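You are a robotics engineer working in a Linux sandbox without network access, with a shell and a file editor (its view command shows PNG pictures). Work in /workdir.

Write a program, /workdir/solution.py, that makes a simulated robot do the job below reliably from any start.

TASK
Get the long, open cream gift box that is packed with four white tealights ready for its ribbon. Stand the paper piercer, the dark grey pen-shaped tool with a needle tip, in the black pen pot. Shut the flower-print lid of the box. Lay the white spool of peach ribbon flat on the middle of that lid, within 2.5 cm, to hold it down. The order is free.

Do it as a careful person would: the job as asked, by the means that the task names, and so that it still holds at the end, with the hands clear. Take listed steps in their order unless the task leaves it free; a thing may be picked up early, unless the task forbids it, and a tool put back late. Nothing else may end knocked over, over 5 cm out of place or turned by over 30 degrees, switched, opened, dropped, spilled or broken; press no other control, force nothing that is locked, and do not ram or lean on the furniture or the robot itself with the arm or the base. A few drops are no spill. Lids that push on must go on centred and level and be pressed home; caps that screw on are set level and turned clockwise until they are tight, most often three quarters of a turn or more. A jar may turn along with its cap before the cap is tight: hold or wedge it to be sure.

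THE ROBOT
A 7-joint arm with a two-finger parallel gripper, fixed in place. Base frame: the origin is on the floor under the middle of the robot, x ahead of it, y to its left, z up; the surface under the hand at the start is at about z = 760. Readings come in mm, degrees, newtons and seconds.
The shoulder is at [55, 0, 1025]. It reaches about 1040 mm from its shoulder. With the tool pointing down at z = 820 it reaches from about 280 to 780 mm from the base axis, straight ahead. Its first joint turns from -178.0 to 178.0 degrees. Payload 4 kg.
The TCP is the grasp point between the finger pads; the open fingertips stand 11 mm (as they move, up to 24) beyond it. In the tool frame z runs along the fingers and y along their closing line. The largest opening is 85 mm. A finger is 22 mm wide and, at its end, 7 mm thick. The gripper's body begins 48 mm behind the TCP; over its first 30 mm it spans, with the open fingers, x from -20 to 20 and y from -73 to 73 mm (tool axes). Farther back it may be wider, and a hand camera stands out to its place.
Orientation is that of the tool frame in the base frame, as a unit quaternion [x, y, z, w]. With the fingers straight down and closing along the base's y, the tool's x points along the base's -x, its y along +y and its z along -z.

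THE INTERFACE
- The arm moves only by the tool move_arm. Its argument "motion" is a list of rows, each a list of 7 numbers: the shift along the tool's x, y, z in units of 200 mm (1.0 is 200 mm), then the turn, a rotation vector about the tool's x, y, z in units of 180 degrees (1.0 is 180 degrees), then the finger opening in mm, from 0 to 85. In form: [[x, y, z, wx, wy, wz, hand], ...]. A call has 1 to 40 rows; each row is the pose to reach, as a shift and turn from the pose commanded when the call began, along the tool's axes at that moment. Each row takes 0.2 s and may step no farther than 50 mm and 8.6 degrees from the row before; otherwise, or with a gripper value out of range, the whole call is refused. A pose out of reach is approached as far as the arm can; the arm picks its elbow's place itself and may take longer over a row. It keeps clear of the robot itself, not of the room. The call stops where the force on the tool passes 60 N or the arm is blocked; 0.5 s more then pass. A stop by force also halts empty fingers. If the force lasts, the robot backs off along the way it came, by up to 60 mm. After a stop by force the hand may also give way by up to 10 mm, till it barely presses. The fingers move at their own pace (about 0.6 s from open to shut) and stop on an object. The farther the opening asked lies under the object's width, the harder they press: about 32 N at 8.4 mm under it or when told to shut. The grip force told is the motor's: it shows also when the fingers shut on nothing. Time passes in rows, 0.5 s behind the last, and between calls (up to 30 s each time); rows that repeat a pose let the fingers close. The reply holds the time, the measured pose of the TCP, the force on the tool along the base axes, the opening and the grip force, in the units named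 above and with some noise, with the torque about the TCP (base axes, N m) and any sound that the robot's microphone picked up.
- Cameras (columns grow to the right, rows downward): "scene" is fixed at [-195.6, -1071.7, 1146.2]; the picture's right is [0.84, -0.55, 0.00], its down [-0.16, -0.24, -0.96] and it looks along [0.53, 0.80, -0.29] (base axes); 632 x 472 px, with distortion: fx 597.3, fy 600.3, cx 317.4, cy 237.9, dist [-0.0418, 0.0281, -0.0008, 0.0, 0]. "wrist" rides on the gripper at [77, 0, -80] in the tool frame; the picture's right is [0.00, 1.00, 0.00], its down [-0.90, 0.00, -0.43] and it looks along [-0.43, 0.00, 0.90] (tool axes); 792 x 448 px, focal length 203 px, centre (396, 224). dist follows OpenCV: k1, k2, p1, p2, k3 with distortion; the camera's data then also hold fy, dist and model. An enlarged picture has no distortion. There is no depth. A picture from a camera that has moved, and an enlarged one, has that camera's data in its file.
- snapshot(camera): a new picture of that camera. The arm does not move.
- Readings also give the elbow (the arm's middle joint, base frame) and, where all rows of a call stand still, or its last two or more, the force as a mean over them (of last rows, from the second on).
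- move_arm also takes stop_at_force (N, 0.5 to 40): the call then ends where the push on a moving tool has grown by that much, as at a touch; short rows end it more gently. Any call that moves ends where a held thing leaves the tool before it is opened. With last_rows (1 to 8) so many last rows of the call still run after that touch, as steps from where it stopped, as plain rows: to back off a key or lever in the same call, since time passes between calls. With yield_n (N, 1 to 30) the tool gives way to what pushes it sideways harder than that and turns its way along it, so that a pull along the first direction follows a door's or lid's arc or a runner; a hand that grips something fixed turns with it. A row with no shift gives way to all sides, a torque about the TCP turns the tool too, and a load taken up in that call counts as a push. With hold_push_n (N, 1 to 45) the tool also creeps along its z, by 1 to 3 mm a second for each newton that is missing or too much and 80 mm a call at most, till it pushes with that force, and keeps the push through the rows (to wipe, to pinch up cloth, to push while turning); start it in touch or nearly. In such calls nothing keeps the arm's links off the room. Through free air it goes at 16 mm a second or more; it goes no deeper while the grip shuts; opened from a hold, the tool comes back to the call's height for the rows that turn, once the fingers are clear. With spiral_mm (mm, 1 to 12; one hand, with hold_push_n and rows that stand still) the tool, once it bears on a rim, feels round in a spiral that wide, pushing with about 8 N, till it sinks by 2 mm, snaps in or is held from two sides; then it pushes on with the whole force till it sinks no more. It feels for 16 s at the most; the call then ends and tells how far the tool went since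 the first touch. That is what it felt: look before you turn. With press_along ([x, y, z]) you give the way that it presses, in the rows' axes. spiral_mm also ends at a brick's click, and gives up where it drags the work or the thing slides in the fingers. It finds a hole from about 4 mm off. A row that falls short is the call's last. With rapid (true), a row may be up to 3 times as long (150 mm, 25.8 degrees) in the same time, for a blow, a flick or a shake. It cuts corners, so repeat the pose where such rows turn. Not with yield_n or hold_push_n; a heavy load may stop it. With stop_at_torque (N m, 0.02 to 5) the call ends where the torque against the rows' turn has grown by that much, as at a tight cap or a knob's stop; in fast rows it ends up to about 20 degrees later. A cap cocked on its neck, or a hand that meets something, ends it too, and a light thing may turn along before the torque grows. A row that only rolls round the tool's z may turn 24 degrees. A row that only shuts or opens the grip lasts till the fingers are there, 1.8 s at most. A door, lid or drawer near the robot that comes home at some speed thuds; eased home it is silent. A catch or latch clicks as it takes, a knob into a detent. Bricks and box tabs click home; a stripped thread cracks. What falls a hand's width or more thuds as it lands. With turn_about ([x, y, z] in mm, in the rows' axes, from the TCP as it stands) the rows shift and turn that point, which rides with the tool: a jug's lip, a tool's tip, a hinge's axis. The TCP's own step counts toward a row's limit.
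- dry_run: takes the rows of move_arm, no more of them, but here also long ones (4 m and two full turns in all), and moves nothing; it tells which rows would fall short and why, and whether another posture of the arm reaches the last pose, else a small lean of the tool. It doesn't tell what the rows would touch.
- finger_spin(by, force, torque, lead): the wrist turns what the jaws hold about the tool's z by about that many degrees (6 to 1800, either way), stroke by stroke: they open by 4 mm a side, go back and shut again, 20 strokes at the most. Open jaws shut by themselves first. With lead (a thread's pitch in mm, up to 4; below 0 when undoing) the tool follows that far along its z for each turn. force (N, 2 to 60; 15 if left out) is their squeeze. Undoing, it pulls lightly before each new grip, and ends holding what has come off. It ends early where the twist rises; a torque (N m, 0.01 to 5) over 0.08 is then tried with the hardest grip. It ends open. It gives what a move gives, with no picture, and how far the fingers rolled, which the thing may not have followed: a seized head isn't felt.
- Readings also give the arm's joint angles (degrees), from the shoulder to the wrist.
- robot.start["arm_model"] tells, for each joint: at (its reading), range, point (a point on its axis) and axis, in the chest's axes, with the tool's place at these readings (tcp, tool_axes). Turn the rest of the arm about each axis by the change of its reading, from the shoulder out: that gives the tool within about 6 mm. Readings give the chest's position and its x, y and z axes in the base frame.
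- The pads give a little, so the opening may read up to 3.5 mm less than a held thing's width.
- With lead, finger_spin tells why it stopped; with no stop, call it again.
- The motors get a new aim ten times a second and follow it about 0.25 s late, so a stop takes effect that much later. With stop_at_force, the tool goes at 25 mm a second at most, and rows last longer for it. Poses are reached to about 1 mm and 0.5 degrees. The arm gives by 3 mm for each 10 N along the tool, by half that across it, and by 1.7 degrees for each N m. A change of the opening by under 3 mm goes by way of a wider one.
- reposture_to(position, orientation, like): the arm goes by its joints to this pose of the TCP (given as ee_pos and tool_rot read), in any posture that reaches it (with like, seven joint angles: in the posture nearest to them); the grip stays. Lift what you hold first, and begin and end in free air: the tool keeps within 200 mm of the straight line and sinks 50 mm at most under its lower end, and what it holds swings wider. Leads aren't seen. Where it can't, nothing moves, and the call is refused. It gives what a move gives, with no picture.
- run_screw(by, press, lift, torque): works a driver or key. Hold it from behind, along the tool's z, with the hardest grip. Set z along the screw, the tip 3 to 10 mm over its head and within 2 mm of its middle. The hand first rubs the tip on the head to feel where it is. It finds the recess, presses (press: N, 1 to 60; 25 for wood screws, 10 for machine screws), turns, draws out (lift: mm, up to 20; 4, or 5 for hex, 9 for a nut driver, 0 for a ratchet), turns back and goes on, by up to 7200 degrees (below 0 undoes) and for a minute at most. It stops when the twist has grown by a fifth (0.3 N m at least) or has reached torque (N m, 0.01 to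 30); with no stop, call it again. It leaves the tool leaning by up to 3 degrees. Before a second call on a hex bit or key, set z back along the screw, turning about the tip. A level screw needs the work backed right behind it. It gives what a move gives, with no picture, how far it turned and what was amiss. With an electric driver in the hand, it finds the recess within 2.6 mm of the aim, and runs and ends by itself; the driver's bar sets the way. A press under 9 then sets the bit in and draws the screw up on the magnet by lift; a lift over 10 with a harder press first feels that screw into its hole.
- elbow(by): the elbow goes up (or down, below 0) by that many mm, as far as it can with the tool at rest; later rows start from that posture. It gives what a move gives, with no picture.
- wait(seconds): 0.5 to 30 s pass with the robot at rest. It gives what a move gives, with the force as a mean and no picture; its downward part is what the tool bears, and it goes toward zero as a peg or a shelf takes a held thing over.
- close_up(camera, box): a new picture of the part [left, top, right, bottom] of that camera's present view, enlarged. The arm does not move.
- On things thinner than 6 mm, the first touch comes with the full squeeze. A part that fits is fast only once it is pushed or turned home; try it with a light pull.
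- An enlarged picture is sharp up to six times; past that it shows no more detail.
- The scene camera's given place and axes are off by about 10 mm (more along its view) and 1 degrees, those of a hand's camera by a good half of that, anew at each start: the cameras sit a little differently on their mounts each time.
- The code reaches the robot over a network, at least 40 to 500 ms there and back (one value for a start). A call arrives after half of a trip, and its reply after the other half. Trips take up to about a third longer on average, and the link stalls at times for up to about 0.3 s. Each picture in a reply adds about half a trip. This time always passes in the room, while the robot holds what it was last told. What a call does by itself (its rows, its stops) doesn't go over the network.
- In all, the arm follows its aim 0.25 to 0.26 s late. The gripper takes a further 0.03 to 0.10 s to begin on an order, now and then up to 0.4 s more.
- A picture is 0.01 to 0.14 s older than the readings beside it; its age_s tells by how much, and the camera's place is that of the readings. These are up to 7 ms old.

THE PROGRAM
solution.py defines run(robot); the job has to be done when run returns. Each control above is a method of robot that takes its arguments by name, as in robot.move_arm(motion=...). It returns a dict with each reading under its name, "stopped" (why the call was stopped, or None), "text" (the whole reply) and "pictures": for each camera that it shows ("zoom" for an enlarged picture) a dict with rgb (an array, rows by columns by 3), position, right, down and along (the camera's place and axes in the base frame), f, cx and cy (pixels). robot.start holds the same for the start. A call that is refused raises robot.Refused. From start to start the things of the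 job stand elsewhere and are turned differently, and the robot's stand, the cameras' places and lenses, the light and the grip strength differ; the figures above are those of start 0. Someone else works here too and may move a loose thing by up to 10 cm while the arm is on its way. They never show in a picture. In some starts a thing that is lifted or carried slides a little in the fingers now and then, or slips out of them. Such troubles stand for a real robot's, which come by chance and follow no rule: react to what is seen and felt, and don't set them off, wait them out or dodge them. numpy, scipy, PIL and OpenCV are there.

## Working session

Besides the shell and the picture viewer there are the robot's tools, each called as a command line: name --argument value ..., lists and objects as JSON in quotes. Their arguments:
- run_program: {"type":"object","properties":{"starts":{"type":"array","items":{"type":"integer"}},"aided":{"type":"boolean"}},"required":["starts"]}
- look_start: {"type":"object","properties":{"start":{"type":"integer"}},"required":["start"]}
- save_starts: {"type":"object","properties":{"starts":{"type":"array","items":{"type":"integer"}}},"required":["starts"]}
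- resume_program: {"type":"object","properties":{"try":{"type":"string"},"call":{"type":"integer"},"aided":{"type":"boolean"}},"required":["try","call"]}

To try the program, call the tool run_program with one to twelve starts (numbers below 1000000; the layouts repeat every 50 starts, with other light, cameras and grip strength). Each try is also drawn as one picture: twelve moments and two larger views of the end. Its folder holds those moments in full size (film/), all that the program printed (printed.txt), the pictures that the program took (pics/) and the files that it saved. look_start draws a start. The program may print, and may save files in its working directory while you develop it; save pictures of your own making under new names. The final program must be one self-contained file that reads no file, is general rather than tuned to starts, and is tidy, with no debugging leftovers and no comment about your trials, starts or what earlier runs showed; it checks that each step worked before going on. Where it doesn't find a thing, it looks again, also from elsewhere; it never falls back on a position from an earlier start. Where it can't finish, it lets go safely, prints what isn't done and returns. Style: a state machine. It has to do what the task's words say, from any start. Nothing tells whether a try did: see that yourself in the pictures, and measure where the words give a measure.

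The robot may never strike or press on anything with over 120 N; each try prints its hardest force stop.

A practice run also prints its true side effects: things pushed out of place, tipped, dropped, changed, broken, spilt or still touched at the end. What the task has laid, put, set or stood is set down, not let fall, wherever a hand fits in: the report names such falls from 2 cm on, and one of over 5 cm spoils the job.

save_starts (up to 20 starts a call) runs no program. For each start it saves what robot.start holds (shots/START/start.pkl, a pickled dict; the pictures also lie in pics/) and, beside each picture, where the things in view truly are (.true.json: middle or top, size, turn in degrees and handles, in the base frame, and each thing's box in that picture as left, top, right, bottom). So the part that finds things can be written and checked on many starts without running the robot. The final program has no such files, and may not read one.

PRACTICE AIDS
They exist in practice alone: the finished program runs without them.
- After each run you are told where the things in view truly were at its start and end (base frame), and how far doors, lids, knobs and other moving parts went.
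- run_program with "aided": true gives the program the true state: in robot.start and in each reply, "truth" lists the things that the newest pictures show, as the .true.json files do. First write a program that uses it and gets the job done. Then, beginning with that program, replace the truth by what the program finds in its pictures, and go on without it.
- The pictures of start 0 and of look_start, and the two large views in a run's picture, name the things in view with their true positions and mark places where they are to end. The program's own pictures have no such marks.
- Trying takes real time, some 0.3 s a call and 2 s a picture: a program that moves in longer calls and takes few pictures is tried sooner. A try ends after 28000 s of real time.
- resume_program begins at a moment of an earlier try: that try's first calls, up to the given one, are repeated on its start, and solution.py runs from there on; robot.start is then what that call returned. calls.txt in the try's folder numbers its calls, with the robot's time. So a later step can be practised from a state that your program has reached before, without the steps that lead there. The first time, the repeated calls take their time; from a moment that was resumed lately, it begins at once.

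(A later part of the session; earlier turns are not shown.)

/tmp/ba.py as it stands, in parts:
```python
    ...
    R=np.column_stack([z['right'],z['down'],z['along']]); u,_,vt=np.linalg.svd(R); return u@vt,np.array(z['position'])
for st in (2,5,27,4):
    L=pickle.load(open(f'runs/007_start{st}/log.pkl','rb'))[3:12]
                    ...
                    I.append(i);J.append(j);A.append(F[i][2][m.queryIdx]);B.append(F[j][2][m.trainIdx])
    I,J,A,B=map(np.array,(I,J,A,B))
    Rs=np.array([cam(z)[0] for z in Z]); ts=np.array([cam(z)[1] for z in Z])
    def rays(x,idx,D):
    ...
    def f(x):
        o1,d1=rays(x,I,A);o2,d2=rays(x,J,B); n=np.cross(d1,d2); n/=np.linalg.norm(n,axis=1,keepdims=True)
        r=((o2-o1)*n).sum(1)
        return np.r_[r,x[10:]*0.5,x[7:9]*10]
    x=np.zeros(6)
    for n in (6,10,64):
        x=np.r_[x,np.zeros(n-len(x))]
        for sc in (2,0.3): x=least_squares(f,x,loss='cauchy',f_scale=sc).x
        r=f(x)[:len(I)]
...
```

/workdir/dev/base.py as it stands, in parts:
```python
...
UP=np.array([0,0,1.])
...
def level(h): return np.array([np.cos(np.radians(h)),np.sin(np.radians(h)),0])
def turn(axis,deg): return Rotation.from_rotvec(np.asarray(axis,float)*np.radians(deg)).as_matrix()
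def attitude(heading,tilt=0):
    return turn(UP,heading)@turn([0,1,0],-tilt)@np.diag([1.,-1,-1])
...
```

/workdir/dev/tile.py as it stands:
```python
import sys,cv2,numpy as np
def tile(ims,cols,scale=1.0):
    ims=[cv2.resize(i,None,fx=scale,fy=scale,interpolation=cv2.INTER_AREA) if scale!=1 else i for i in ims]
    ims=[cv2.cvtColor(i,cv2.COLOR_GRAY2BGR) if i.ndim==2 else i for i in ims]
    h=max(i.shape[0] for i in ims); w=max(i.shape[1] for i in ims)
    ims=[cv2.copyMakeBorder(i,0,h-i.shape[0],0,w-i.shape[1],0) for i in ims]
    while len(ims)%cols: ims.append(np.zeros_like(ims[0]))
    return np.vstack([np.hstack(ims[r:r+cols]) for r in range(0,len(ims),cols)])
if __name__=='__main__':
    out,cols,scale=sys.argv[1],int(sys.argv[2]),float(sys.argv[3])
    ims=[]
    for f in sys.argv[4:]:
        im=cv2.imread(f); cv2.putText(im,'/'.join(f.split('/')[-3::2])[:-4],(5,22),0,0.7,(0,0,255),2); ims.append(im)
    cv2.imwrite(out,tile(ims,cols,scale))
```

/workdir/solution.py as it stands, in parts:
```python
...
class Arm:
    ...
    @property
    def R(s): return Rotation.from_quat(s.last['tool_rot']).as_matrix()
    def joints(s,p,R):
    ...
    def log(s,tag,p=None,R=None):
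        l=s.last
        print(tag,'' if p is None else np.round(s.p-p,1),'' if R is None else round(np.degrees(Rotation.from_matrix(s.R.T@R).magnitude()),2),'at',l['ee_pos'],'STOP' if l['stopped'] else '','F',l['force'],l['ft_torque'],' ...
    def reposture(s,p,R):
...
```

```bash
cat /tmp/bash_jobs.1000/5ac435167d6c/stdout; kill -- -$(cat /tmp/bash_jobs.1000/5ac435167d6c/pid); cd /workdir; python3 - <<'E'
s=open('/tmp/ba.py').read()
s=s.replace("    I,J,A,B=map(np.array,(I,J,A,B))\n","    I,J,A,B=map(np.array,(I,J,A,B)); print(len(I)); k=np.random.default_rng(0).permutation(len(I))[:1500]; I,J,A,B=I[k],J[k],A[k],B[k]\n")
s=s.replace("x=least_squares(f,x,loss='cauchy',f_scale=sc).x","x=solve(f,x,sc)")
s=s.replace("for st in (2","""def solve(f,x,sc):
    for it in range(6):
        r=f(x); Jm=np.column_stack([(f(x+1e-3*e)-r)/1e-3 for e in np.eye(len(x))]); w=1/(1+(r/sc)**2); w[len(I):]=1
        x=x-np.linalg.solve(Jm.T@(Jm*w[:,None])+1e-6*np.eye(len(x)),Jm.T@(w*r))
    return x
for st in (2""")
open('/tmp/ba.py','w').write(s)
E
time OMP_NUM_THREADS=1 timeout 200 python3 -u /tmp/ba.py
```

```text
start 2 mount [[77.3, 0.3, -80.3], [77.6, -0.4, -80.2], [76.4, 0.1, -80.6], [77.0, 0.6, -80.4], [77.6, 0.4, -79.8]]
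2087
  6 1500 [ 5.03 -0.12  3.36  0.25 -0.34 -0.47] median 0.227 z modes [784.25 783.75 783.25 778.75]
  10 1500 [ 5.02 -0.45  5.21  0.14 -0.34 -0.48  0.67 -0.   -0.    0.45] median 0.22 z modes [784.25 783.75 783.25 784.75]
  64 1500 [ 4.76  1.35  7.24  0.59 -0.23 -0.51  0.35  0.01 -0.   -0.55] median 0.123 z modes [783.25 776.25 782.75 783.75]
    view err [0.63 0.55 0.71 0.11 0.1  0.12]
start 5 mount [[77.5, -1.5, -80.9], [76.3, -0.9, -80.6], [77.8, 0.5, -80.3], [77.3, -0.7, -80.1], [76.9, -0.9, -80.3]]
2466
  6 1500 [-1.39  1.84  1.57  0.03 -0.14 -0.19] median 0.201 z modes [787.75 787.25 786.75 788.25]
  10 1500 [-1.42  2.15 -0.19  0.13 -0.14 -0.18 -0.64  0.01 -0.   -0.48] median 0.194 z modes [787.75 786.75 787.25 786.25]
  64 1500 [-1.49  0.07  5.24  0.07 -0.1  -0.24 -1.09  0.    0.   -0.31] median 0.102 z modes [788.25 787.75 788.75 769.25]
    view err [0.31 0.33 0.53 0.06 0.05 0.03]
start 27 mount [[78.0, 0.3, -80.0], [77.4, -0.6, -80.2], [76.5, 0.6, -80.8], [77.8, 0.7, -80.3], [77.8, -0.3, -79.6]]
3162
  6 1500 [ 1.33  2.96 -7.72  0.43  0.62 -0.32] median 0.197 z modes [783.75 784.25 785.25 784.75]
  10 1500 [ 1.28  2.96 -8.45  0.47  0.62 -0.29 -0.57 -0.    0.   -0.15] median 0.192 z modes [783.75 783.25 784.25 785.25]
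  64 1500 [ 1.07  2.19 -5.19  0.54  0.67 -0.34 -0.74 -0.   -0.   -0.33] median 0.095 z modes [784.75 784.25 778.25 785.25]
    view err [0.36 0.22 0.54 0.02 0.05 0.04]
start 4 mount [[77.4, -0.4, -80.0], [77.2, -0.8, -80.8], [77.1, 0.7, -80.1], [77.4, -0.5, -80.1], [77.3, -0.8, -80.3]]
3145
  6 1500 [ 1.82  5.36 -4.52  0.61  0.35 -0.24] median 0.301 z modes [778.75 785.75 785.25 777.75]
  10 1500 [ 1.8   5.23 -4.04  0.58  0.35 -0.23  0.2   0.01 -0.    0.13] median 0.3 z modes [778.75 785.75 777.75 778.25]
  64 1500 [ 2.33  3.97 -1.76  0.53  0.28 -0.32 -0.48 -0.    0.   -0.05] median 0.136 z modes [785.25 778.25 778.75 766.25]
    view err [0.26 0.51 0.4  0.08 0.04 0.03]
real	0m9.555s
user	0m11.823s
sys	0m0.786s
```

```bash
cd /workdir; python3 - <<'E'
s=open('/tmp/ba.py').read()
i=s.index("    x=np.zeros(6)\n")
s=s[:i]+"""    ts0=ts.copy(); Rs0=Rs.copy(); M=np.array([[0,1,0],[-.9026,0,-.4305],[-.4305,0,.9026]]).T
    te=np.array([e['p']+e['R']@[77.2,0,-80.3] for e in L]); tc=np.array([e['cp']+e['cR']@[77.2,0,-80.3] for e in L])
    Re=np.array([e['R']@M for e in L])
    for name,ts,Rs in (('cam',ts0,Rs0),('ee',te,Rs0),('mean',(te+ts0)/2,Rs0),('mean,Rmean',(te+ts0)/2,np.array([Ro.from_matrix([a,b]).mean().as_matrix() for a,b in zip(Rs0,Re)]))):
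        x=np.zeros(6)
        for sc in (2,0.3): x=solve(f,x,sc)
        print('  ',name,x,np.median(np.abs(f(x))).round(3))
    print('  cam-ee',(ts0-te).std(0),(ts0-te).mean(0),'rot',np.array([Ro.from_matrix(a@b.T).as_rotvec(degrees=True) for a,b in zip(Rs0,Re)]).std(0))
"""
open('/tmp/ba2.py','w').write(s)
E
OMP_NUM_THREADS=1 timeout 200 python3 -u /tmp/ba2.py | grep -v mount; python3 dev/tile.py view/a.png 2 1 $(ls runs/007_start5/pics/*zoom.png | sed -n '4p;10p;13p') $(ls runs/007_start27/pics/*zoom.png | sed -n '13p')
```

```text
2087
   cam [ 5.03 -0.12  3.36  0.25 -0.34 -0.47] 0.227
   ee [ 5.73  0.14  4.16  0.26 -0.41 -0.75] 0.243
   mean [ 5.29 -0.04  3.81  0.25 -0.36 -0.61] 0.235
   mean,Rmean [ 5.82  0.74  2.3   0.3  -0.44 -0.51] 0.212
  cam-ee [0.23 0.2  0.14] [ 0.04 -0.68  0.02] rot [0.03 0.04 0.05]
2466
   cam [-1.39  1.84  1.57  0.03 -0.14 -0.19] 0.201
   ee [-1.53  1.46  2.46 -0.02 -0.1  -0.32] 0.181
   mean [-1.44  1.66  2.02  0.01 -0.12 -0.26] 0.172
   mean,Rmean [-1.56  2.09  0.68  0.01 -0.15 -0.07] 0.178
  cam-ee [0.27 0.22 0.27] [ 1.13  0.19 -0.  ] rot [0.06 0.05 0.07]
3162
   cam [ 1.33  2.96 -7.72  0.43  0.62 -0.32] 0.197
   ee [ 1.36  3.73 -8.33  0.48  0.64 -0.41] 0.239
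   mean [ 1.35  3.39 -8.25  0.45  0.63 -0.34] 0.2
   mean,Rmean [ 1.47  3.63 -9.11  0.47  0.71 -0.65] 0.177
  cam-ee [0.25 0.22 0.14] [ 0.47 -0.69  0.01] rot [0.04 0.04 0.07]
3145
   cam [ 1.82  5.36 -4.52  0.61  0.35 -0.24] 0.301
   ee [ 2.22  4.51 -4.37  0.44  0.27 -0.41] 0.417
   mean [ 2.02  5.01 -4.43  0.54  0.31 -0.33] 0.359
   mean,Rmean [ 2.44  5.18 -4.27  0.56  0.26 -0.41] 0.348
  cam-ee [0.14 0.24 0.23] [ 0.54 -0.19 -0.1 ] rot [0.05 0.06 0.11]
```

View /workdir/view/a.png

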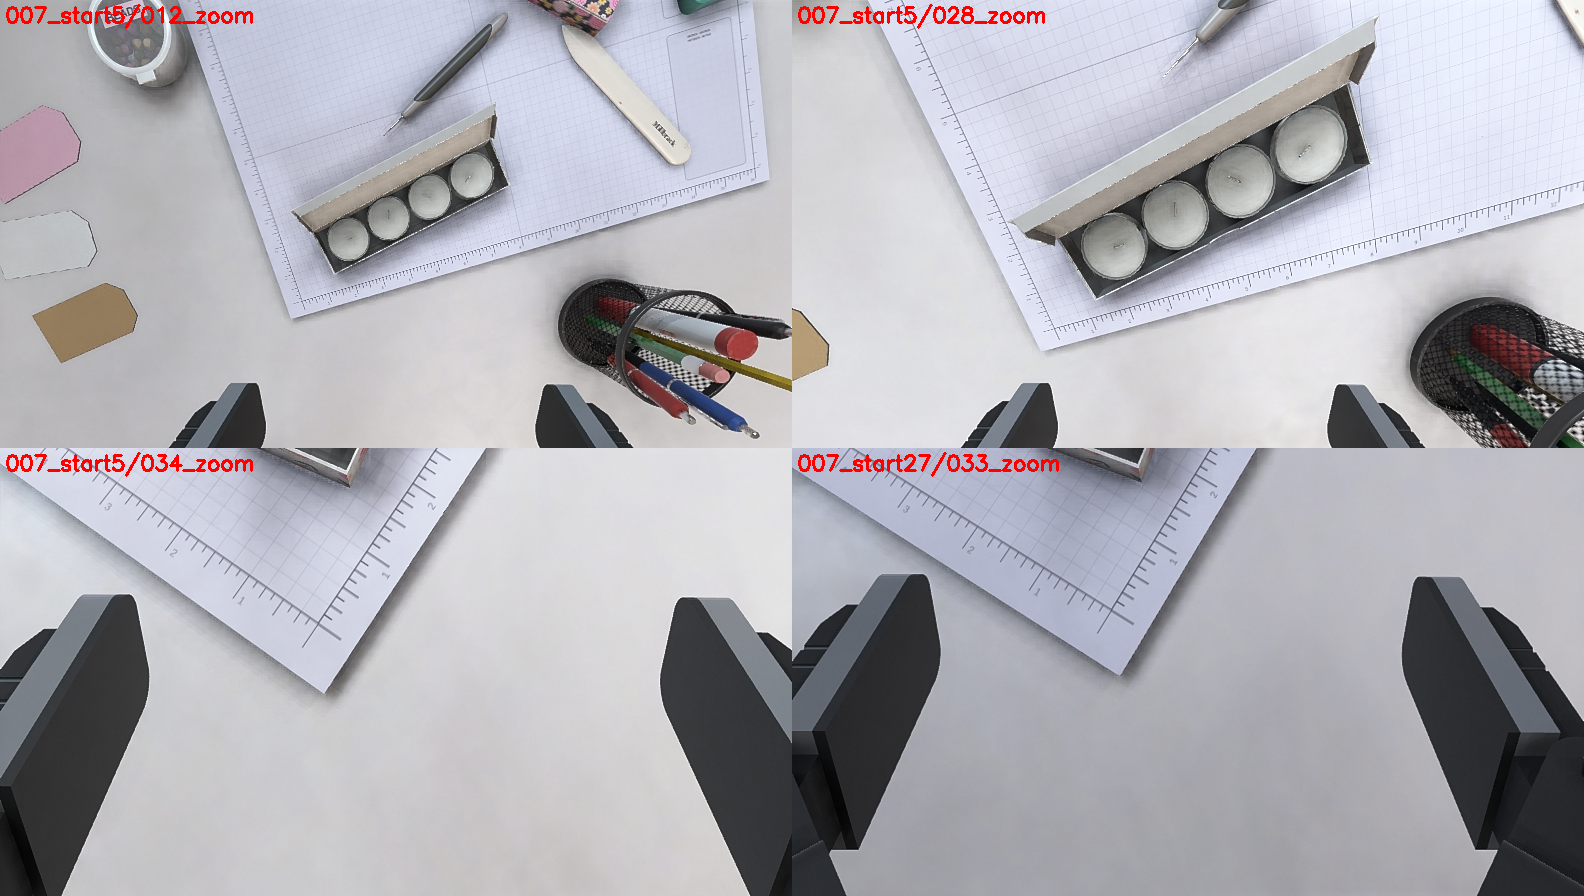

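```bash
cd /workdir; cat > /tmp/opt.py <<'E'
import numpy as np,sys
sys.path.insert(0,'dev'); from base import *
from scipy.optimize import differential_evolution
pens=[(-1,27.5,7,142,5),(60,32,6.5,172,4),(118,29,1,142,5),(173,17,0,135,9.5),(240,32,7,172,4),(302,28,7,142,5)]
P=[];Rr=[]
for a,r,l,L,rad in pens:
    for s in np.arange(-L/2,L/2-rad*0.5+.01,2)[::-1]*-1:
        s=-s
        P.append(level(a)*(r+s*np.sin(np.radians(l)))+UP*(3+L/2+s)); Rr.append(rad)
for a in range(0,360,5):
    for z in (96,70,40,10): P.append(level(a)*38.5+UP*z); Rr.append(2)
P=np.array(P);Rr=np.array(Rr)
def hand(Q,w,wedge):  # Q rel. to tip centre in tool axes
    x,y,s=abs(Q[:,0]),abs(Q[:,1]),-Q[:,2]
    S=[0,5,6,36,41,55,88,200]; Y=np.array([7,7,14,14 if not wedge else 29,32,38,57,57])+w/2; X=[11,11,11,11,13,19,20,38]
    best=np.full(len(Q),1e9)
    for s0 in np.arange(0,110,2.):
        d=np.sqrt(np.maximum(x-np.interp(s0,S,X),0)**2+np.maximum(y-np.interp(s0,S,Y),0)**2+(s-s0)**2)
        best=np.minimum(best,d)
    return best
def clear(v,h,hold,tilt,wedge,show=False):
    x,y,az,lean,roll=v
    R=attitude(az,tilt-90+lean)@turn([1,0,0],roll); d=R@[np.cos(np.radians(tilt)),0,np.sin(np.radians(tilt))]; up=R@[np.sin(np.radians(tilt)),0,-np.cos(np.radians(tilt))]
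    needle=np.array([x,y,0.]); G=np.array([x,y,4+h+(133-hold)*-d[2]]); needle=G+d*(133-hold)
    K=G-up*4.5; tipc=K+R[:,0]*11
    c1=(hand((P-tipc)@R,15,wedge)-Rr).min()
    t=(P-needle)@-d; rad=np.interp(t,[0,20,21,45],[.5,.5,3,5]); c2=(np.linalg.norm(P-needle+np.outer(np.clip(t,0,133),d),axis=1)-rad-Rr).min()
    if show: print('h',h,'hold',hold,'tilt',tilt,'wedge',wedge,np.round(v,1),'hand',c1.round(1),'tool',c2.round(1),'needle',needle.round(1))
    return -min(c1,c2)
for h,hold,tilt,wedge in ((0,20,60,0),(0,14,60,0),(0,14,60,1),(6,14,60,1),(12,14,60,1),(12,14,60,0),(18,14,60,1)):
    r=differential_evolution(clear,[(-30,30),(-30,30),(-180,180),(-14,14),(-8,8)],args=(h,hold,tilt,wedge),seed=1,maxiter=45,popsize=18,polish=False,tol=1e-4)
    clear(r.x,h,hold,tilt,wedge,True)
E
time OMP_NUM_THREADS=1 timeout 500 python3 -u /tmp/opt.py
```

```text
h 0 hold 20 tilt 60 wedge 0 [  19.7    3.9 -162.4   13.2   -2.6] hand 0.8 tool 0.8 needle [-6.3  0.3  4. ]
h 0 hold 14 tilt 60 wedge 0 [  19.6    2.7 -164.7   14.     1.5] hand 2.4 tool 2.7 needle [-7.4 -7.6  4. ]
h 0 hold 14 tilt 60 wedge 1 [ -29.7  -29.8 -153.2   11.3    5.5] hand 1.8 tool 1.4 needle [-46.2 -49.2   4. ]
h 6 hold 14 tilt 60 wedge 1 [ -30.   -12.9 -167.5   -6.2    3.1] hand 1.7 tool 2.0 needle [-16.4 -15.5  10. ]
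h 12 hold 14 tilt 60 wedge 1 [  0.8  -0.7 -28.8  10.3  -0.1] hand 2.9 tool 3.2 needle [ 19.3 -11.1  16. ]
h 12 hold 14 tilt 60 wedge 0 [  3.9   7.2 -23.    4.   -0.5] hand 3.2 tool 4.2 needle [11.2  3.  16. ]
h 18 hold 14 tilt 60 wedge 1 [  1.9   1.7 -29.    5.4  -0.7] hand 4.5 tool 4.8 needle [11.  -4.8 22. ]
real	0m28.003s
user	0m27.469s
sys	0m0.056s
```

```bash
mkdir -p /workdir/src; cd /workdir; cat > src/1_core.py <<'E'
"""Get the tealight gift box ready for its ribbon.

A state machine shuts the lid, stands the paper piercer in the pen pot and lays
the ribbon spool on the lid. Things are found with the hand camera, looked at
again right before they are touched, and every step is checked afterwards.
Lengths are in mm, angles in degrees, forces in N.
"""
from dataclasses import dataclass
from functools import lru_cache
from itertools import product

import cv2
import numpy as np
from scipy import ndimage, optimize
from scipy.spatial.transform import Rotation

UP = np.array([0.0, 0.0, 1.0])
TABLE = 760.0
TRAVEL_HEIGHT = 1000.0
OPEN = 85.0

BOX_LENGTH, BOX_WIDTH, BOX_HEIGHT = 162.0, 40.0, 20.0
TEALIGHT_RADIUS, TEALIGHT_PITCH, TEALIGHT_TOP = 18.0, 38.2, 16.0
SPOOL_RADIUS, SPOOL_HOLE, SPOOL_HEIGHT = 41.5, 10.0, 13.0
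PIERCER_LENGTH, PIERCER_RADIUS = 133.0, 5.0
POT_RADIUS, POT_HEIGHT, POT_FLOOR, PENS_HEIGHT = 40.0, 98.0, 4.0, 180.0


class Setback(Exception):
    """A step did not go as planned; the state machine looks again and retries."""


# --------------------------------------------------------------------------
# Geometry
# --------------------------------------------------------------------------

def norm(vector):
    return np.linalg.norm(vector, axis=-1)


def wrap(angle):
    return (angle + 180.0) % 360.0 - 180.0


def bearing(vector):
    return float(np.degrees(np.arctan2(vector[1], vector[0])))


def level(heading):
    """The horizontal unit vector of that heading."""
    return np.array([np.cos(np.radians(heading)), np.sin(np.radians(heading)), 0.0])


def at_height(point, z):
    return np.array([point[0], point[1], z], float)


def apart(a, b):
    """Horizontal distance."""
    return norm(np.asarray(a)[..., :2] - np.asarray(b)[..., :2])


def turn(axis, angle):
    return cv2.Rodrigues(np.asarray(axis, float) * np.radians(angle))[0]


def angle_between(a, b):
    return np.degrees(np.arccos(np.clip((np.trace(a.T @ b) - 1) / 2, -1, 1)))


def attitude(heading, tilt=0.0):
    """Tool axes with the camera on the side of `heading` and the fingers leaning that way."""
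    return turn(UP, heading) @ turn([0, 1, 0], -tilt) @ np.diag([1.0, -1.0, -1.0])


def grid(centre, half, cell):
    """Points of a level square grid, indexed [row along y, column along x]."""
    steps = np.arange(-half, half + cell / 2, cell)
    x, y = np.meshgrid(steps, steps)
    return np.dstack([x, y, np.zeros_like(x)]) + centre


# --------------------------------------------------------------------------
# The hand's shape, in tool axes
# --------------------------------------------------------------------------

def finger_reach(opening):
    """How far the fingertips stand beyond the TCP; their links swing as they close."""
    return np.sqrt(57.2 ** 2 - (opening / 2 - 5.1) ** 2) - 32.7


def fingertip_pose(point, axes, opening, edge=0.0):
    """The TCP's place that brings the fingertips, `edge` along their width, to that point."""
    return point - axes @ [edge, 0.0, finger_reach(opening)]


def bar(start, end, half_thickness, half_width, spacing):
    """Points on the faces of a bar that runs between two (y, z) places."""
    start, end = np.array([0, *start], float), np.array([0, *end], float)
    along = end - start
    across = np.cross([1.0, 0, 0], along) / norm(along)
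    sizes = (norm(along), 2 * half_thickness, 2 * half_width)
    a, b, c = np.meshgrid(*(np.linspace(-1, 1, int(size / spacing) + 2) for size in sizes))
    on_face = np.max(np.abs([a, b, c]), axis=0) == 1
    return (start + np.outer((a[on_face] + 1) / 2, along)
            + np.outer(b[on_face] * half_thickness, across)
            + np.outer(c[on_face] * half_width, [1, 0, 0]))


@lru_cache(maxsize=None)
def hand_parts(opening):
    """Surface points of the pads, finger links and palm, one array for each convex part."""
    gap, tip = opening / 2, finger_reach(opening)
    crank = np.array([57.0, -64.0]) + np.array([4.0, -22.0]) * opening / OPEN
    finger = [bar((gap + 3.5, tip), (gap + 3.5, tip - 38), 3.5, 11, 5),
              bar((gap + 10.5, tip - 6), (gap + 10.5, tip - 38), 3.5, 11, 5),
              bar((gap + 2, tip - 44), (gap + 32, tip - 46), 7, 13, 6),
              bar((gap + 25, tip - 47), crank, 7, 13, 7),
              bar((gap + 7, tip - 45), (13, -77), 7, 19, 8)]
    return finger + [part * [1, -1, 1] for part in finger] + [bar((0, -48), (0, -95), 40, 20, 9)]


def hand_points(opening):
    return np.vstack(hand_parts(round(opening)))


# Spheres (x, y, z, radius) round the hand, its camera and the wrist.
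HAND_SPHERES = np.array([(0, 45, -50, 32), (0, -45, -50, 32), (0, 0, -70, 40), (77, 0, -95, 28),
                         (0, 0, -125, 58), (45, 0, -150, 48), (0, 0, -200, 50), (0, 0, -255, 52),
                         (0, 0, -310, 58)], float)
E
cat > src/2_arm.py <<'E'


# --------------------------------------------------------------------------
# The arm
# --------------------------------------------------------------------------

class Arm:
    """Moves the tool by absolute poses, in easy postures and clear of the pen pot."""

    def __init__(self, robot):
        self.robot = robot
        self.reading = robot.start
        model = robot.start["arm_model"]
        points = np.array(model["point"])
        self.shoulder = at_height(points[0], points[1][2]) + robot.start["chest position"]
        self.upper_arm = norm(points[3] - points[1])
        self.forearm = norm(points[5] - points[3])
        self.hand_length = norm(model["tcp"] - points[5])
        self.opening = OPEN
        self.load = np.zeros((0, 4))
        self.pot = None
        self.position, self.axes = self.measured
        self.arrivals = 0

    @property
    def measured(self):
        return (np.array(self.reading["ee_pos"], float),
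                Rotation.from_quat(self.reading["tool_rot"]).as_matrix())

    @property
    def width(self):
        return self.reading["width"]

    def outward(self, point):
        return bearing(point - self.shoulder)

    def posture(self, position, axes):
        """Joint angles, elbow and wrist with the elbow on top; None out of reach."""
        wrist = position - self.hand_length * axes[:, 2]
        span = wrist - self.shoulder
        cosine = ((span @ span - self.upper_arm ** 2 - self.forearm ** 2)
                  / (2 * self.upper_arm * self.forearm))
        if abs(cosine) > 1:
            return None
        bend = np.arccos(cosine)
        lean = np.arccos(span[2] / norm(span)) - np.arctan2(
            self.forearm * np.sin(bend), self.upper_arm + self.forearm * cosine)
        swing = np.arctan2(span[1], span[0])
        out = np.array([np.cos(swing), np.sin(swing), 0.0])
        side = np.array([-out[1], out[0], 0.0])
        ahead = out * np.sin(lean + bend) + UP * np.cos(lean + bend)
        under = out * np.cos(lean + bend) - UP * np.sin(lean + bend)
        x, y, z = axes.T
        twist = np.arctan2(-z @ side, z @ under)
        hinge = side * np.cos(twist) + under * np.sin(twist)
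        joints = [swing, lean, 0.0, bend, twist, np.arccos(np.clip(z @ ahead, -1, 1)),
                  np.arctan2(x @ hinge, -y @ hinge)]
        return np.degrees(joints), wrist - self.forearm * ahead, wrist

    def strain(self, position, axes):
        """How awkward a pose is for the joints; infinite near a limit or a singularity."""
        posture = self.posture(position, axes)
        if posture is None:
            return np.inf
        bend, twist, flex, roll = posture[0][3:]
        if not (16 <= bend <= 132 and 18 <= flex <= 112 and abs(twist) <= 115 and abs(roll) <= 172):
            return np.inf
        return ((twist / 90) ** 2 + (roll / 120) ** 2 + ((flex - 65) / 70) ** 2
                + ((bend - 75) / 80) ** 2)

    def pot_gap(self, position, axes, opening=None):
        """The room between the arm, with what it holds, and the pot with its pens."""
        if self.pot is None:
            return np.inf
        side = (self.opening if opening is None else opening) / 2 + 6
        spheres = np.vstack([HAND_SPHERES, self.load, (0, side, 5, 22), (0, -side, 5, 22)])
        centres, radii = spheres[:, :3] @ axes.T + position, spheres[:, 3]
        posture = self.posture(position, axes)
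        if posture is not None:
            centres = np.vstack([centres, np.linspace(posture[2], posture[1], 5)])
            radii = np.append(radii, np.linspace(60, 110, 5))
        beside = np.maximum(apart(centres, self.pot) - POT_RADIUS - 8, 0)
        above = np.maximum(centres[:, 2] - TABLE - PENS_HEIGHT, 0)
        return np.min(np.hypot(beside, above) - radii)

    def within_reach(self, position, axes):
        """That place, drawn toward the shoulder as far as the outstretched arm needs."""
        span = position - self.hand_length * axes[:, 2] - self.shoulder
        longest = 0.985 * (self.upper_arm + self.forearm)
        excess = norm(span[:2]) - np.sqrt(max(longest ** 2 - span[2] ** 2, 0))
        return position - level(bearing(span)) * max(excess, 0)

    def leg(self, start, end, step, swing=7.0, curved=False):
        """Poses from start to end. The hand turns the way round that spares its last joint."""
        (p0, a0), (p1, a1) = start, end
        out0, out1 = self.outward(p0), self.outward(p1)
        spin = (wrap(bearing(a1[:, 1]) + 90 - out1) - wrap(bearing(a0[:, 1]) + 90 - out0)
                + wrap(out1 - out0))
        if angle_between(a0, a1) < 20:
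            spin = wrap(spin)
        rest = Rotation.from_matrix(a0.T @ turn(UP, -spin) @ a1).as_rotvec(degrees=True)
        length = norm(p1 - p0) * (1.3 if curved else 1.0)
        count = int(np.ceil(max(length / step, (abs(spin) + norm(rest)) / swing, 1e-3)))
        poses = []
        for share in np.arange(1, count + 1) / count:
            position = p0 + (p1 - p0) * share
            axes = turn(UP, spin * share) @ a0 @ turn(rest, share)
            if curved and share < 1:
                radius = np.interp(share, [0, 1], [apart(p0, self.shoulder), apart(p1, self.shoulder)])
                round_base = self.shoulder + level(out0 + wrap(out1 - out0) * share) * radius
                position = self.within_reach(at_height(round_base, position[2]), axes)
            poses.append((position, axes))
        return poses

    def note(self, reading, aim):
        """Take in a reply, keep track of the commanded pose, and tell whether the aim was reached."""
        self.reading = reading
        position, axes = self.measured
        arrived = (not reading["stopped"] and norm(position - aim[0]) < 6
                   and angle_between(axes, aim[1]) < 2)
        self.arrivals = self.arrivals + 1 if arrived else 0
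        trust = max(1 / (self.arrivals + 1), 0.25)
        error = Rotation.from_matrix(aim[1].T @ axes).as_rotvec(degrees=True)
        self.position = aim[0] + (position - aim[0]) * trust
        self.axes = aim[1] @ turn(error, trust)
        return arrived

    def follow(self, poses, **guards):
        """Run through the poses; tell whether the last one was reached."""
        for first in range(0, len(poses), 40):
            part = poses[first:first + 40]
            rows = [[*(self.axes.T @ (position - self.position) / 200),
                     *(Rotation.from_matrix(self.axes.T @ axes).as_rotvec() / np.pi), self.opening]
                    for position, axes in part]
            if not self.note(self.robot.move_arm(motion=np.array(rows).tolist(), **guards), part[-1]):
                return False
        return True

    def move(self, position, axes=None, step=20.0, **guards):
        """Go in a straight line; tell whether the tool got there."""
        end = (position, self.axes if axes is None else axes)
        return self.follow(self.leg((self.position, self.axes), end, step), **guards)

    def touch(self, position, axes=None, force=3.0, step=2.5):
        """Go slowly toward that place; tell whether something stopped the tool on the way."""
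        return not self.move(position, axes, step, stop_at_force=force)

    def fingers(self, opening):
        self.opening = opening
        self.follow([(self.position, self.axes)] * 3)
        return self.width

    def route(self, position, axes, height, step):
        """Up, across and down: the lowest way from that height on that clears the pot."""
        start, end = (self.position, self.axes), (position, axes)
        wanted = min(60.0, self.pot_gap(*start) - 3, self.pot_gap(*end) - 3)
        for z in np.arange(height, max(height, TRAVEL_HEIGHT + 140) + 1, 35):
            over_start, over_end = ((self.within_reach(at_height(p, max(p[2], z)), a), a)
                                    for p, a in (start, end))
            poses = self.leg(over_start, over_end, step, curved=True)
            if over_start[0][2] > start[0][2]:
                poses = self.leg(start, over_start, step) + poses
            if over_end[0][2] > end[0][2]:
                poses += self.leg(over_end, end, step)
            if min(self.pot_gap(*pose) for pose in poses) >= wanted:
                break
        return poses

    def travel(self, position, axes, height=0.0, step=35.0):
        """Go through free air to that pose, at `height` or above."""
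        if not self.follow(self.route(position, axes, height, step)):
            raise Setback("the arm did not get to its aim")

    def unwind(self):
        """Rise, and take the plain posture with the camera facing away from the base."""
        high = TRAVEL_HEIGHT + 70
        if self.position[2] < high - 60:
            self.move(self.within_reach(at_height(self.position, high), self.axes), step=35)
        out = self.outward(self.position)
        aim = (at_height(self.shoulder + level(out) * 450, high), attitude(out, 10))
        try:
            self.note(self.robot.reposture_to(
                position=aim[0].tolist(), orientation=Rotation.from_matrix(aim[1]).as_quat().tolist(),
                like=self.posture(*aim)[0].tolist()), aim)
        except self.robot.Refused:
            self.follow(self.route(*aim, high, 35))
E
cat > src/3_eye.py <<'E'


# --------------------------------------------------------------------------
# The hand camera
# --------------------------------------------------------------------------

def camera_axes(picture):
    axes = np.column_stack([picture["right"], picture["down"], picture["along"]])
    return Rotation.from_matrix(axes).as_matrix()


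class View:
    """A picture in which the table is white, with its camera's place and the hand masked out."""

    def __init__(self, eye, picture, opening, held=()):
        self.eye = eye
        self.given_place, self.given_axes = np.array(picture["position"], float), camera_axes(picture)
        self.focal, self.centre = picture["f"], np.array([picture["cx"], picture["cy"]]) - 0.5
        rgb = picture["rgb"].astype(np.float32)
        self.clear = np.ones(rgb.shape[:2], np.uint8)
        place, axes = eye.mount
        for part in [*hand_parts(round(opening)), *held]:
            seen = (part - place) @ axes
            seen = seen[seen[:, 2] > 12]
            if len(seen) > 2:
                outline = cv2.convexHull((seen[:, :2] / seen[:, 2:] * self.focal + self.centre).astype(np.int32))
                cv2.fillConvexPoly(self.clear, outline, 0)
                cv2.polylines(self.clear, [outline], True, 0, int(self.focal * eye.doubt) + 1)
        pixels = rgb[self.clear > 0] if self.clear.any() else rgb.reshape(-1, 3)
        light = pixels.mean(axis=1)
        low, high = np.percentile(light, [60, 92])
        self.colour = rgb / np.maximum(np.median(pixels[(light >= low) & (light <= high)], axis=0), 1)
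        self.grey = self.colour.mean(axis=2)

    @property
    def place(self):
        return self.given_place + self.given_axes @ self.eye.shift + self.eye.bias

    @property
    def axes(self):
        return self.given_axes @ self.eye.twist

    def project(self, points):
        seen = (points - self.place) @ self.axes
        return seen[..., :2] / np.maximum(seen[..., 2:], 1e-3) * self.focal + self.centre

    def sample(self, image, points):
        """That image's values at the points, and which of the points are in sight."""
        pixels = np.clip(self.project(points), -9, 9999).astype(np.float32)
        shape = pixels.shape[:-1]
        pixels = pixels.reshape(-1, shape[-1], 2)
        values = cv2.remap(image, pixels, None, cv2.INTER_LINEAR, borderMode=cv2.BORDER_REPLICATE)
        seen = cv2.remap(self.clear, pixels, None, cv2.INTER_NEAREST)
        return values.reshape(shape + image.shape[2:]), seen.reshape(shape) > 0

    def blurred(self, image, point, size):
        """That image without details finer than `size` at the distance of the point."""
        depth = max((point - self.place) @ self.axes[:, 2], 50)
        return cv2.GaussianBlur(image, (0, 0), max(0.4 * size * self.focal / depth, 0.3))


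class Eye:
    """Aims the hand camera, takes enlarged pictures and learns how the camera sits on its mount."""

    def __init__(self, robot, arm):
        self.robot, self.arm = robot, arm
        picture = robot.start["pictures"]["wrist"]
        self.focal = picture["f"]
        self.centre = np.array([picture["cx"], picture["cy"]])
        self.size = np.array(picture["rgb"].shape[1::-1])
        position, axes = arm.measured
        self.given_mount = (axes.T @ (picture["position"] - position), axes.T @ camera_axes(picture))
        self.shift, self.twist, self.bias = np.zeros(3), np.eye(3), np.zeros(3)
        self.doubt = 0.12
        self.held = []

    @property
    def mount(self):
        """The camera's place and axes in the tool's axes."""
        place, axes = self.given_mount
        return place + axes @ self.shift, axes @ self.twist

    def picture(self, points):
        """An enlarged picture, from where the hand is, of the part that holds those points."""
        place, axes = self.mount
        seen = ((points - self.arm.position) @ self.arm.axes - place) @ axes
        pixels = seen[:, :2] / np.maximum(seen[:, 2:], 1.0) * self.focal + self.centre
        low, high = np.clip(pixels.min(axis=0), 0, self.size), np.clip(pixels.max(axis=0), 0, self.size)
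        size = self.size * max(np.max((high - low) / self.size), 1 / 6)
        corner = np.clip((low + high - size) / 2, 0, self.size - size)
        box = [int(round(edge)) for edge in (*corner, *(corner + size))]
        picture = self.robot.close_up(camera="wrist", box=box)["pictures"]["zoom"]
        return View(self, picture, min(self.arm.width, OPEN), self.held)

    def aim(self, target, place, turned=None):
        """The easiest (cost, position, axes) that has the camera at `place`, the target in plain sight."""
        mount_place, mount_axes = self.mount
        out, best = self.arm.outward(place), (np.inf, None, None)
        for offset, tilt in product(range(-120, 121, 20) if turned is None else [turned], range(-10, 51, 6)):
            axes = attitude(out + offset, tilt)
            position = place - axes @ mount_place
            across, down, ahead = (target - place) @ axes @ mount_axes
            if ahead <= 0 or abs(across) > 0.9 * ahead or not -0.55 * ahead < down < 0.0:
                continue
            cost = self.arm.strain(position, axes) + (6 * (down / ahead + 0.28)) ** 2 + (across / ahead) ** 2
            if cost < best[0] and self.arm.pot_gap(position, axes) > 25:
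                best = (cost, position, axes)
        return best

    def look(self, target, offset, half, turned=None):
        """A picture of `half` round the target from that offset, or from nearby where the arm needs it."""
        inward = -level(self.arm.outward(target))
        for rise, retreat in sorted(product((0, 40, 80, 120), (0, 30, 60, 100, 150, 200, -40, -80)),
                                    key=lambda change: change[0] + abs(change[1])):
            _, position, axes = self.aim(target, target + offset + UP * rise + inward * retreat, turned)
            if position is not None:
                self.arm.travel(position, axes)
                return self.picture(target + half * np.array([level(a) for a in range(0, 360, 30)]))
        raise Setback("no place from which to look")

    def look_around(self, target, half, height=210.0):
        """Three pictures from above, far enough apart to tell heights."""
        out = self.arm.outward(target)
        too_far = max(apart(target, self.arm.shoulder) - 720, 0)
        middle = UP * height - level(out) * (15 + too_far)
        return [self.look(target, middle + level(out + side) * 45, half) for side in (180, 60, -60)]

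    def overview(self, heading, radius=470.0):
        """A picture from high up of the whole depth of the table in that direction."""
        axes = attitude(heading, 22)
        place = at_height(self.arm.shoulder + level(heading) * radius, TABLE + 500)
        self.arm.travel(place - axes @ self.mount[0], axes, TRAVEL_HEIGHT)
        box = [int(edge) for edge in self.size[[0, 1, 0, 1]] * [0.18, 0.0, 0.82, 0.64]]
        picture = self.robot.close_up(camera="wrist", box=box)["pictures"]["zoom"]
        return View(self, picture, min(self.arm.width, OPEN), self.held)
E
cat > dev/spy.py <<'E'


# ---- development only: logging of calls and truth ----
import pickle, time
class Spy:
    def __init__(s,robot):
        s._r=robot; s.start=robot.start; s.Refused=robot.Refused; s.log=[]; s.out=open('trace.txt','w'); s.truth={}; s.last=robot.start; s.tag=''; s.n=0
        s.absorb(robot.start)
    def absorb(s,r):
        ts=r.get('truth') or []
        pens=[t for t in ts if t['name'] in('pen','pencil','marker pen')]
        if len(pens)==6: s.truth['pens']=pens
        for t in ts:
            if 'centre' in t or t['name'] not in s.truth: s.truth[t['name']]=t
    def say(s,*a): print(*a,file=s.out,flush=True)
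    def __getattr__(s,name):
        def call(**kw):
            s.n+=1
            try: r=getattr(s._r,name)(**kw)
            except s._r.Refused as e: s.say(s.n,name,'REFUSED',e); raise
            if r.get('pictures'):
                s.absorb(r)
                for c,p in r['pictures'].items():
                    p=dict(p); p['rgb']=cv2.imencode('.png',p['rgb'])[1]
                    s.log.append(dict(n=s.n,tag=s.tag,camera=kw.get('camera'),pic=p,truth=r.get('truth'),known=dict(s.truth),**{k:s.last[k] for k in('ee_pos','tool_rot','width','t')}))
                s.say(s.n,'pic',s.tag,*[f"{t['name']} {t['centre']} {t.get('yaw',t.get('now'))} {t.get('tilt','')}" for t in r.get('truth') or [] if 'centre' in t and t['name'] in('paper piercer','peach ribbon spool')])
            elif 'ee_pos' in r:
                s.last=r
                ex={k:v for k,v in r.items() if k not in('stopped','text','t','ee_pos','tool_rot','force','ft_torque','width','finger_force','joint angles','elbow','chest position','chest axes','truth','pictures','mean force',"joints allow a turn about the tool's z of")}
                s.say(s.n,name[:4],len(kw.get('motion',[])),'t',r['t'],r['ee_pos'],'F',r['force'],'w',r['width'],r['finger_force'],np.round(r['joint angles']).astype(int).tolist(),*[f'{k}: {str(v)[:70]}' for k,v in ex.items()])
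            return r
        return call
    def save(s):
        st=dict(s.start); pickle.dump(dict(start=st,log=s.log),open('log.pkl','wb')); s.out.close()
E
cat > dev/aided1.py <<'E'
def run(robot):
    robot=Spy(robot)
    try: job(robot)
    except Setback as e: print('SETBACK',e); robot.say('SETBACK',e)
    finally: robot.save()

def pens_field(pens,pot):
    g=np.stack(np.meshgrid(np.arange(-90,91.),np.arange(-90,91.),np.arange(0,260.),indexing='ij'),-1)+at_height(pot,TABLE)
    d=np.full(g.shape[:3],60.,np.float32)
    for t in pens:
        c=np.array(t['centre']); a=level(t['yaw'])*np.cos(np.radians(t['tilt']))+UP*np.sin(np.radians(t['tilt']))
        if (at_height(c-pot,0)@a)<0: a=a*[-1,-1,1]
        r=min(t['size'][1:])/2+.3; q=g-c; s=np.clip(q@a,-t['size'][0]/2,t['size'][0]/2-r*.6); d=np.minimum(d,norm(q-s[...,None]*a)-r)
    return np.minimum(d,np.hypot(apart(g,pot)-38.5,np.maximum(g[...,2]-TABLE-96,0))-2)

def job(robot):
    arm=Arm(robot); eye=Eye(robot,arm); T=robot.truth
    def tag(t): robot.tag=t; robot.say('--',t)
    C=lambda n: np.array(T[n]['centre'])
    def peek(P,half=70): return eye.picture(P+half*np.array([level(a) for a in range(0,360,30)]))
    arm.unwind(); tag('survey')
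    lid=T['flowered gift box lid']; h0=arm.outward(np.array(lid['pivot']))
    for d in (25,-10,-45): eye.overview(h0+d)
    arm.pot=at_height(T['pen pot'].get('centre',T['pen pot'].get('top')),TABLE)
    lid=T['flowered gift box lid']; back=np.cross(lid['axis'],UP); back/=norm(back); mid=np.array(lid['pivot'])-back*20
    tag('calib')
    out=arm.outward(mid)
    for turned,side in((70,-100),(-70,100)): eye.look(mid+back*40,UP*250+level(out+side)*70-level(out)*40,150,turned)
    tag('box'); eye.look_around(mid,115)
    lid=T['flowered gift box lid']; back=np.cross(lid['axis'],UP); back/=norm(back); piv=np.array(lid['pivot']); mid=piv-back*20
    R=attitude(bearing(back),0)
    def at(ang,off):
        a=np.radians(ang); return fingertip_pose(piv+(-back*np.cos(a)+UP*np.sin(a))*30+(back*np.sin(a)+UP*np.cos(a))*off,R,0,-11)
    arm.opening=0; arm.travel(at(110,14)+UP*40,R); tag('boxhover'); peek(mid,100); arm.touch(at(110,14),step=5)
    arm.follow([(at(a,1),R) for a in np.arange(110,4,-5)],stop_at_force=5); arm.touch(arm.position-UP*8,step=1.5); arm.move(arm.position+UP*50)
    arm.opening=OPEN; tag('shut'); eye.look_around(mid,115)
    # pot
    tag('pot'); pot=arm.pot; out=arm.outward(pot)
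    for side in (110,145,180,215,250):
        eye.look(pot+UP*115,UP*190+level(out+side)*150,75)
    pot=arm.pot=at_height(C('pen pot'),TABLE); D=pens_field(T['pens'],pot)
    best=None; H=hand_points(15); H=H[H[:,2]>-85]
    for tilt in (60,50):
        d=np.array([np.cos(np.radians(tilt)),0,np.sin(np.radians(tilt))]); up=np.array([d[2],0,-d[0]]); hold=16
        G=np.array([-11,0,finger_reach(10)])+up*4.5; N=G+d*(133-hold); s=np.arange(0,133,4.); body=N-np.outer(s,d); rad=np.r_[np.zeros(len(H)),np.interp(s,[0,20,21,45],[.5,.5,3,5])]
        pts=np.vstack([H,body])-N
        spots=np.array([(x,y,4+z) for x in range(-12,13,2) for y in range(-12,13,2) for z in (0,5,10) if x*x+y*y<=144])
        for hd,lean in product(range(0,360,10),(-5,0,5,10,15)):
            R=attitude(hd,tilt-90+lean); p=pot+[0,0,9]-R@N
            st=max(arm.strain(p,R),arm.strain(p+UP*150,R))
            if not np.isfinite(st): continue
            o=np.round(pts@R.T).astype(int); ok=(abs(o[:,:2])<=77).all(1)&(o[:,2]<245)
            idx=(o[ok]@[181*260,260,1])[None]+((spots+[90,90,0])@[181*260,260,1])[:,None]
            cl=(D.ravel()[idx]-rad[ok]).min(1); sc=np.minimum(cl,5)-0.15*(spots[:,2]-4)-0.3*st; k=sc.argmax()
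            if best is None or sc[k]>best[0]: best=(sc[k],cl[k],tilt,hd,lean,spots[k],R,N,st)
    print('plan',best[:6],best[8]); robot.say('plan',best[:6],best[8]); _,_,tilt,hd,lean,spot,RI,N,_=best
    # piercer
    for attempt in range(4):
        tag('piercer'); eye.look_around(C('paper piercer'),95,190)
        c=C('paper piercer'); n=level(T['paper piercer']['yaw']+180)
        R=attitude(bearing(n),tilt); g=c-n*(66.5-16); p=fingertip_pose(g-UP*5,R,24,-11)
        if attempt and np.isfinite(arm.strain(p,R)) and arm.pot_gap(p,R)>20:
            arm.opening=24; arm.travel(p+UP*40,R,TRAVEL_HEIGHT-60); tag('hover2'); peek(c,80); arm.move(p+UP*8,R); arm.touch(p-UP*5,R); w=arm.fingers(0); tag('held0'); peek(c,70)
            arm.move(arm.position+UP*30); tag('held1'); peek(c+UP*30,70)
            if arm.width<7: print('lost at lift'); arm.opening=OPEN; continue
            arm.load=np.array([(*N,8),(*(N/2),10)])
            pI=pot+spot-RI@N; hov=pI+UP*(185-spot[2])
            hov2=arm.within_reach(hov,RI); robot.say('hover pulled',hov2-hov)
            ok=arm.move(arm.position+UP*130,step=30) and arm.follow(arm.route(hov2,RI,0,25))
            tag('held2'); eye.picture(arm.position+np.array([N,N*0,N+[0,60,0],N-[0,60,0]])@arm.axes.T); robot.say('expected',np.round(arm.measured[0]+arm.measured[1]@(N-66.5*np.array([np.cos(np.radians(tilt)),0,np.sin(np.radians(tilt))])),1))
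            if not ok or arm.width<7: print('lost in carry',arm.width); arm.opening=OPEN; arm.load=np.zeros((0,4)); arm.unwind(); eye.overview(arm.outward(pot)); continue
            tag('potcheck'); peek(pot+UP*80,70)
            if apart(C('pen pot'),pot)>3: print('POT MOVED')
            arm.move(pI+UP*125,RI,10); arm.move(pI+UP*45,RI,6,stop_at_force=3); tag('half'); peek(pot+UP*90,60)
            t=arm.touch(pI,RI,2); tag('in'); peek(pot+UP*90,60); print('touched',t,'needle height',(arm.measured[0]+arm.measured[1]@N)[2]-764)
            arm.fingers(15); arm.move(arm.position+UP*90,step=8); arm.load=np.zeros((0,4)); arm.opening=OPEN
            tag('stood'); eye.look(pot+UP*115,UP*200-level(arm.outward(pot))*40,75); print('piercer',T['paper piercer']['centre'],T['paper piercer']['tilt'],'pens moved',)
            break
        g=c-n*8
        opts=[(arm.strain(fingertip_pose(g-UP*5,attitude(bearing(n*s),t),24),attitude(bearing(n*s),t))+(t/25)**2,s,t) for s in(1,-1) for t in range(-30,31,5)]
        _,s,t=min(opts); R=attitude(bearing(n*s),t); e=-np.clip(t,-9,9); p=fingertip_pose(g-UP*5,R,24,e)
        arm.opening=24; arm.travel(p+UP*50,R); tag('hover1'); peek(c,80); arm.move(p+UP*10,R); arm.touch(p-UP*5,R); arm.fingers(0); rel=arm.position-g
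        # staging
        cand=[]
        for x,y,hd2 in product(range(-200,700,30),range(-800,300,30),range(0,360,15)):
            S=np.array([x,y,765.]); q=(S-mid)@turn(UP,bearing(back)-11)
            if not(-200<q[0]<-150 and abs(q[1])<300) or apart(S,pot)<170: continue
            R2=attitude(hd2,tilt); p2=fingertip_pose(S-level(hd2)*42-UP*5,R2,24,-11); R1=turn(UP,hd2-bearing(n))@R
            if ((S-level(hd2)*170-mid)@turn(UP,bearing(back)-11))[0]>-80: continue
            c_=arm.strain(p2,R2)+arm.strain(S+UP*25,R1)+apart(S,g)/300+apart(S,pot)/400
            if np.isfinite(c_) and min(arm.pot_gap(p2,R2),arm.pot_gap(S+UP*25,R1))>50: cand.append((c_,x,y,hd2))
        c_,x,y,hd2=min(cand); S=np.array([x,y,765.]); W=turn(UP,hd2-bearing(n)); robot.say('stage',c_,x,y,hd2)
        arm.move(arm.position+UP*40); tag('carry1'); peek(g+UP*40)
        if arm.width>7 and arm.follow(arm.route(S+W@rel+UP*45,W@R,0,25)):
            peek(S+UP*45)
            if arm.width>7: arm.move(S+W@rel+UP*8); arm.touch(S+W@rel-UP*5)
            else: print('slipped in shift (late)')
        else: print('slipped in shift',arm.width)
        arm.fingers(24); arm.move(arm.position+UP*60); arm.opening=OPEN; peek(arm.position-UP*100,200)
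    # spool
    for attempt in range(3):
        c=C('peach ribbon spool'); arm.travel(at_height(arm.shoulder+level(arm.outward(c))*550,1000),attitude(arm.outward(c),15)); peek(c,200)
        tag('spool'); eye.look_around(C('peach ribbon spool')+UP*6,105)
        c=C('peach ribbon spool'); foot=at_height(c,T['peach ribbon spool']['foot_top_z'][0]+2)
        obst=[(C('bead pot'),32)] if 'bead pot' in T else []
        obst+=[(mid+np.cross(back,UP)*k,24) for k in range(-60,61,20)]
        opts=[]
        for hd,t in product(range(0,360,10),range(0,41,5)):
            R=attitude(hd,t); p=fingertip_pose(foot,R,85,-min(t*.5,7))+UP*np.sin(np.radians(t))*(11-min(t*.5,7)); f=level(hd); sd=np.cross(UP,f)
            gap=min(apart(foot+f*a+sd*b,o)-r for a in(-40,-15,10) for b in(-50,50) for o,r in obst)
            opts.append((arm.strain(p,R)+arm.strain(p+UP*40,R)+(t/25)**2+max(15-gap,0),hd,t,p))
        _,hd,t,p=min(opts,key=lambda o:o[0]); R=attitude(hd,t); f=level(hd); robot.say('spool grip',hd,t)
        arm.travel(p-f*32-R[:,2]*50,R); tag('spoolhover'); peek(c); arm.move(p-f*32-R[:,2]*18,R)
        if arm.touch(p-f*32,R): print('spool descent touched',arm.position[2]-p[2]); arm.move(arm.position+UP*1.5); p=at_height(p,arm.position[2])
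        arm.move(p,R,4,stop_at_force=6); w=arm.fingers(72); arm.move(arm.position+UP*45); tag('spoolheld'); peek(c+UP*45); print('spool width',w,arm.width)
        if arm.width>76:
            goal=at_height(p+mid-c,p[2]+785-foot[2]+2)
            ok=arm.follow(arm.route(goal+UP*22,R,0,25)); tag('spoolover'); peek(mid,110)
            if ok and arm.width>76:
                print('touch',arm.touch(goal-UP*8,R),arm.position[2]-goal[2]); arm.fingers(OPEN); arm.move(arm.position-f*25+UP*25,step=4); arm.move(arm.position+UP*60)
                tag('laid'); eye.look_around(mid+UP*13,115); print('spool off',np.round(C('peach ribbon spool')-mid,1),T['peach ribbon spool']['tilt']); break
        print('spool lost',arm.width); arm.fingers(OPEN); arm.move(arm.position+UP*60); peek(arm.position-UP*100,200)
E
cat src/1_core.py src/2_arm.py src/3_eye.py dev/spy.py dev/aided1.py > solution.py; python3 -c "import solution"
```

```text
(no output)
```

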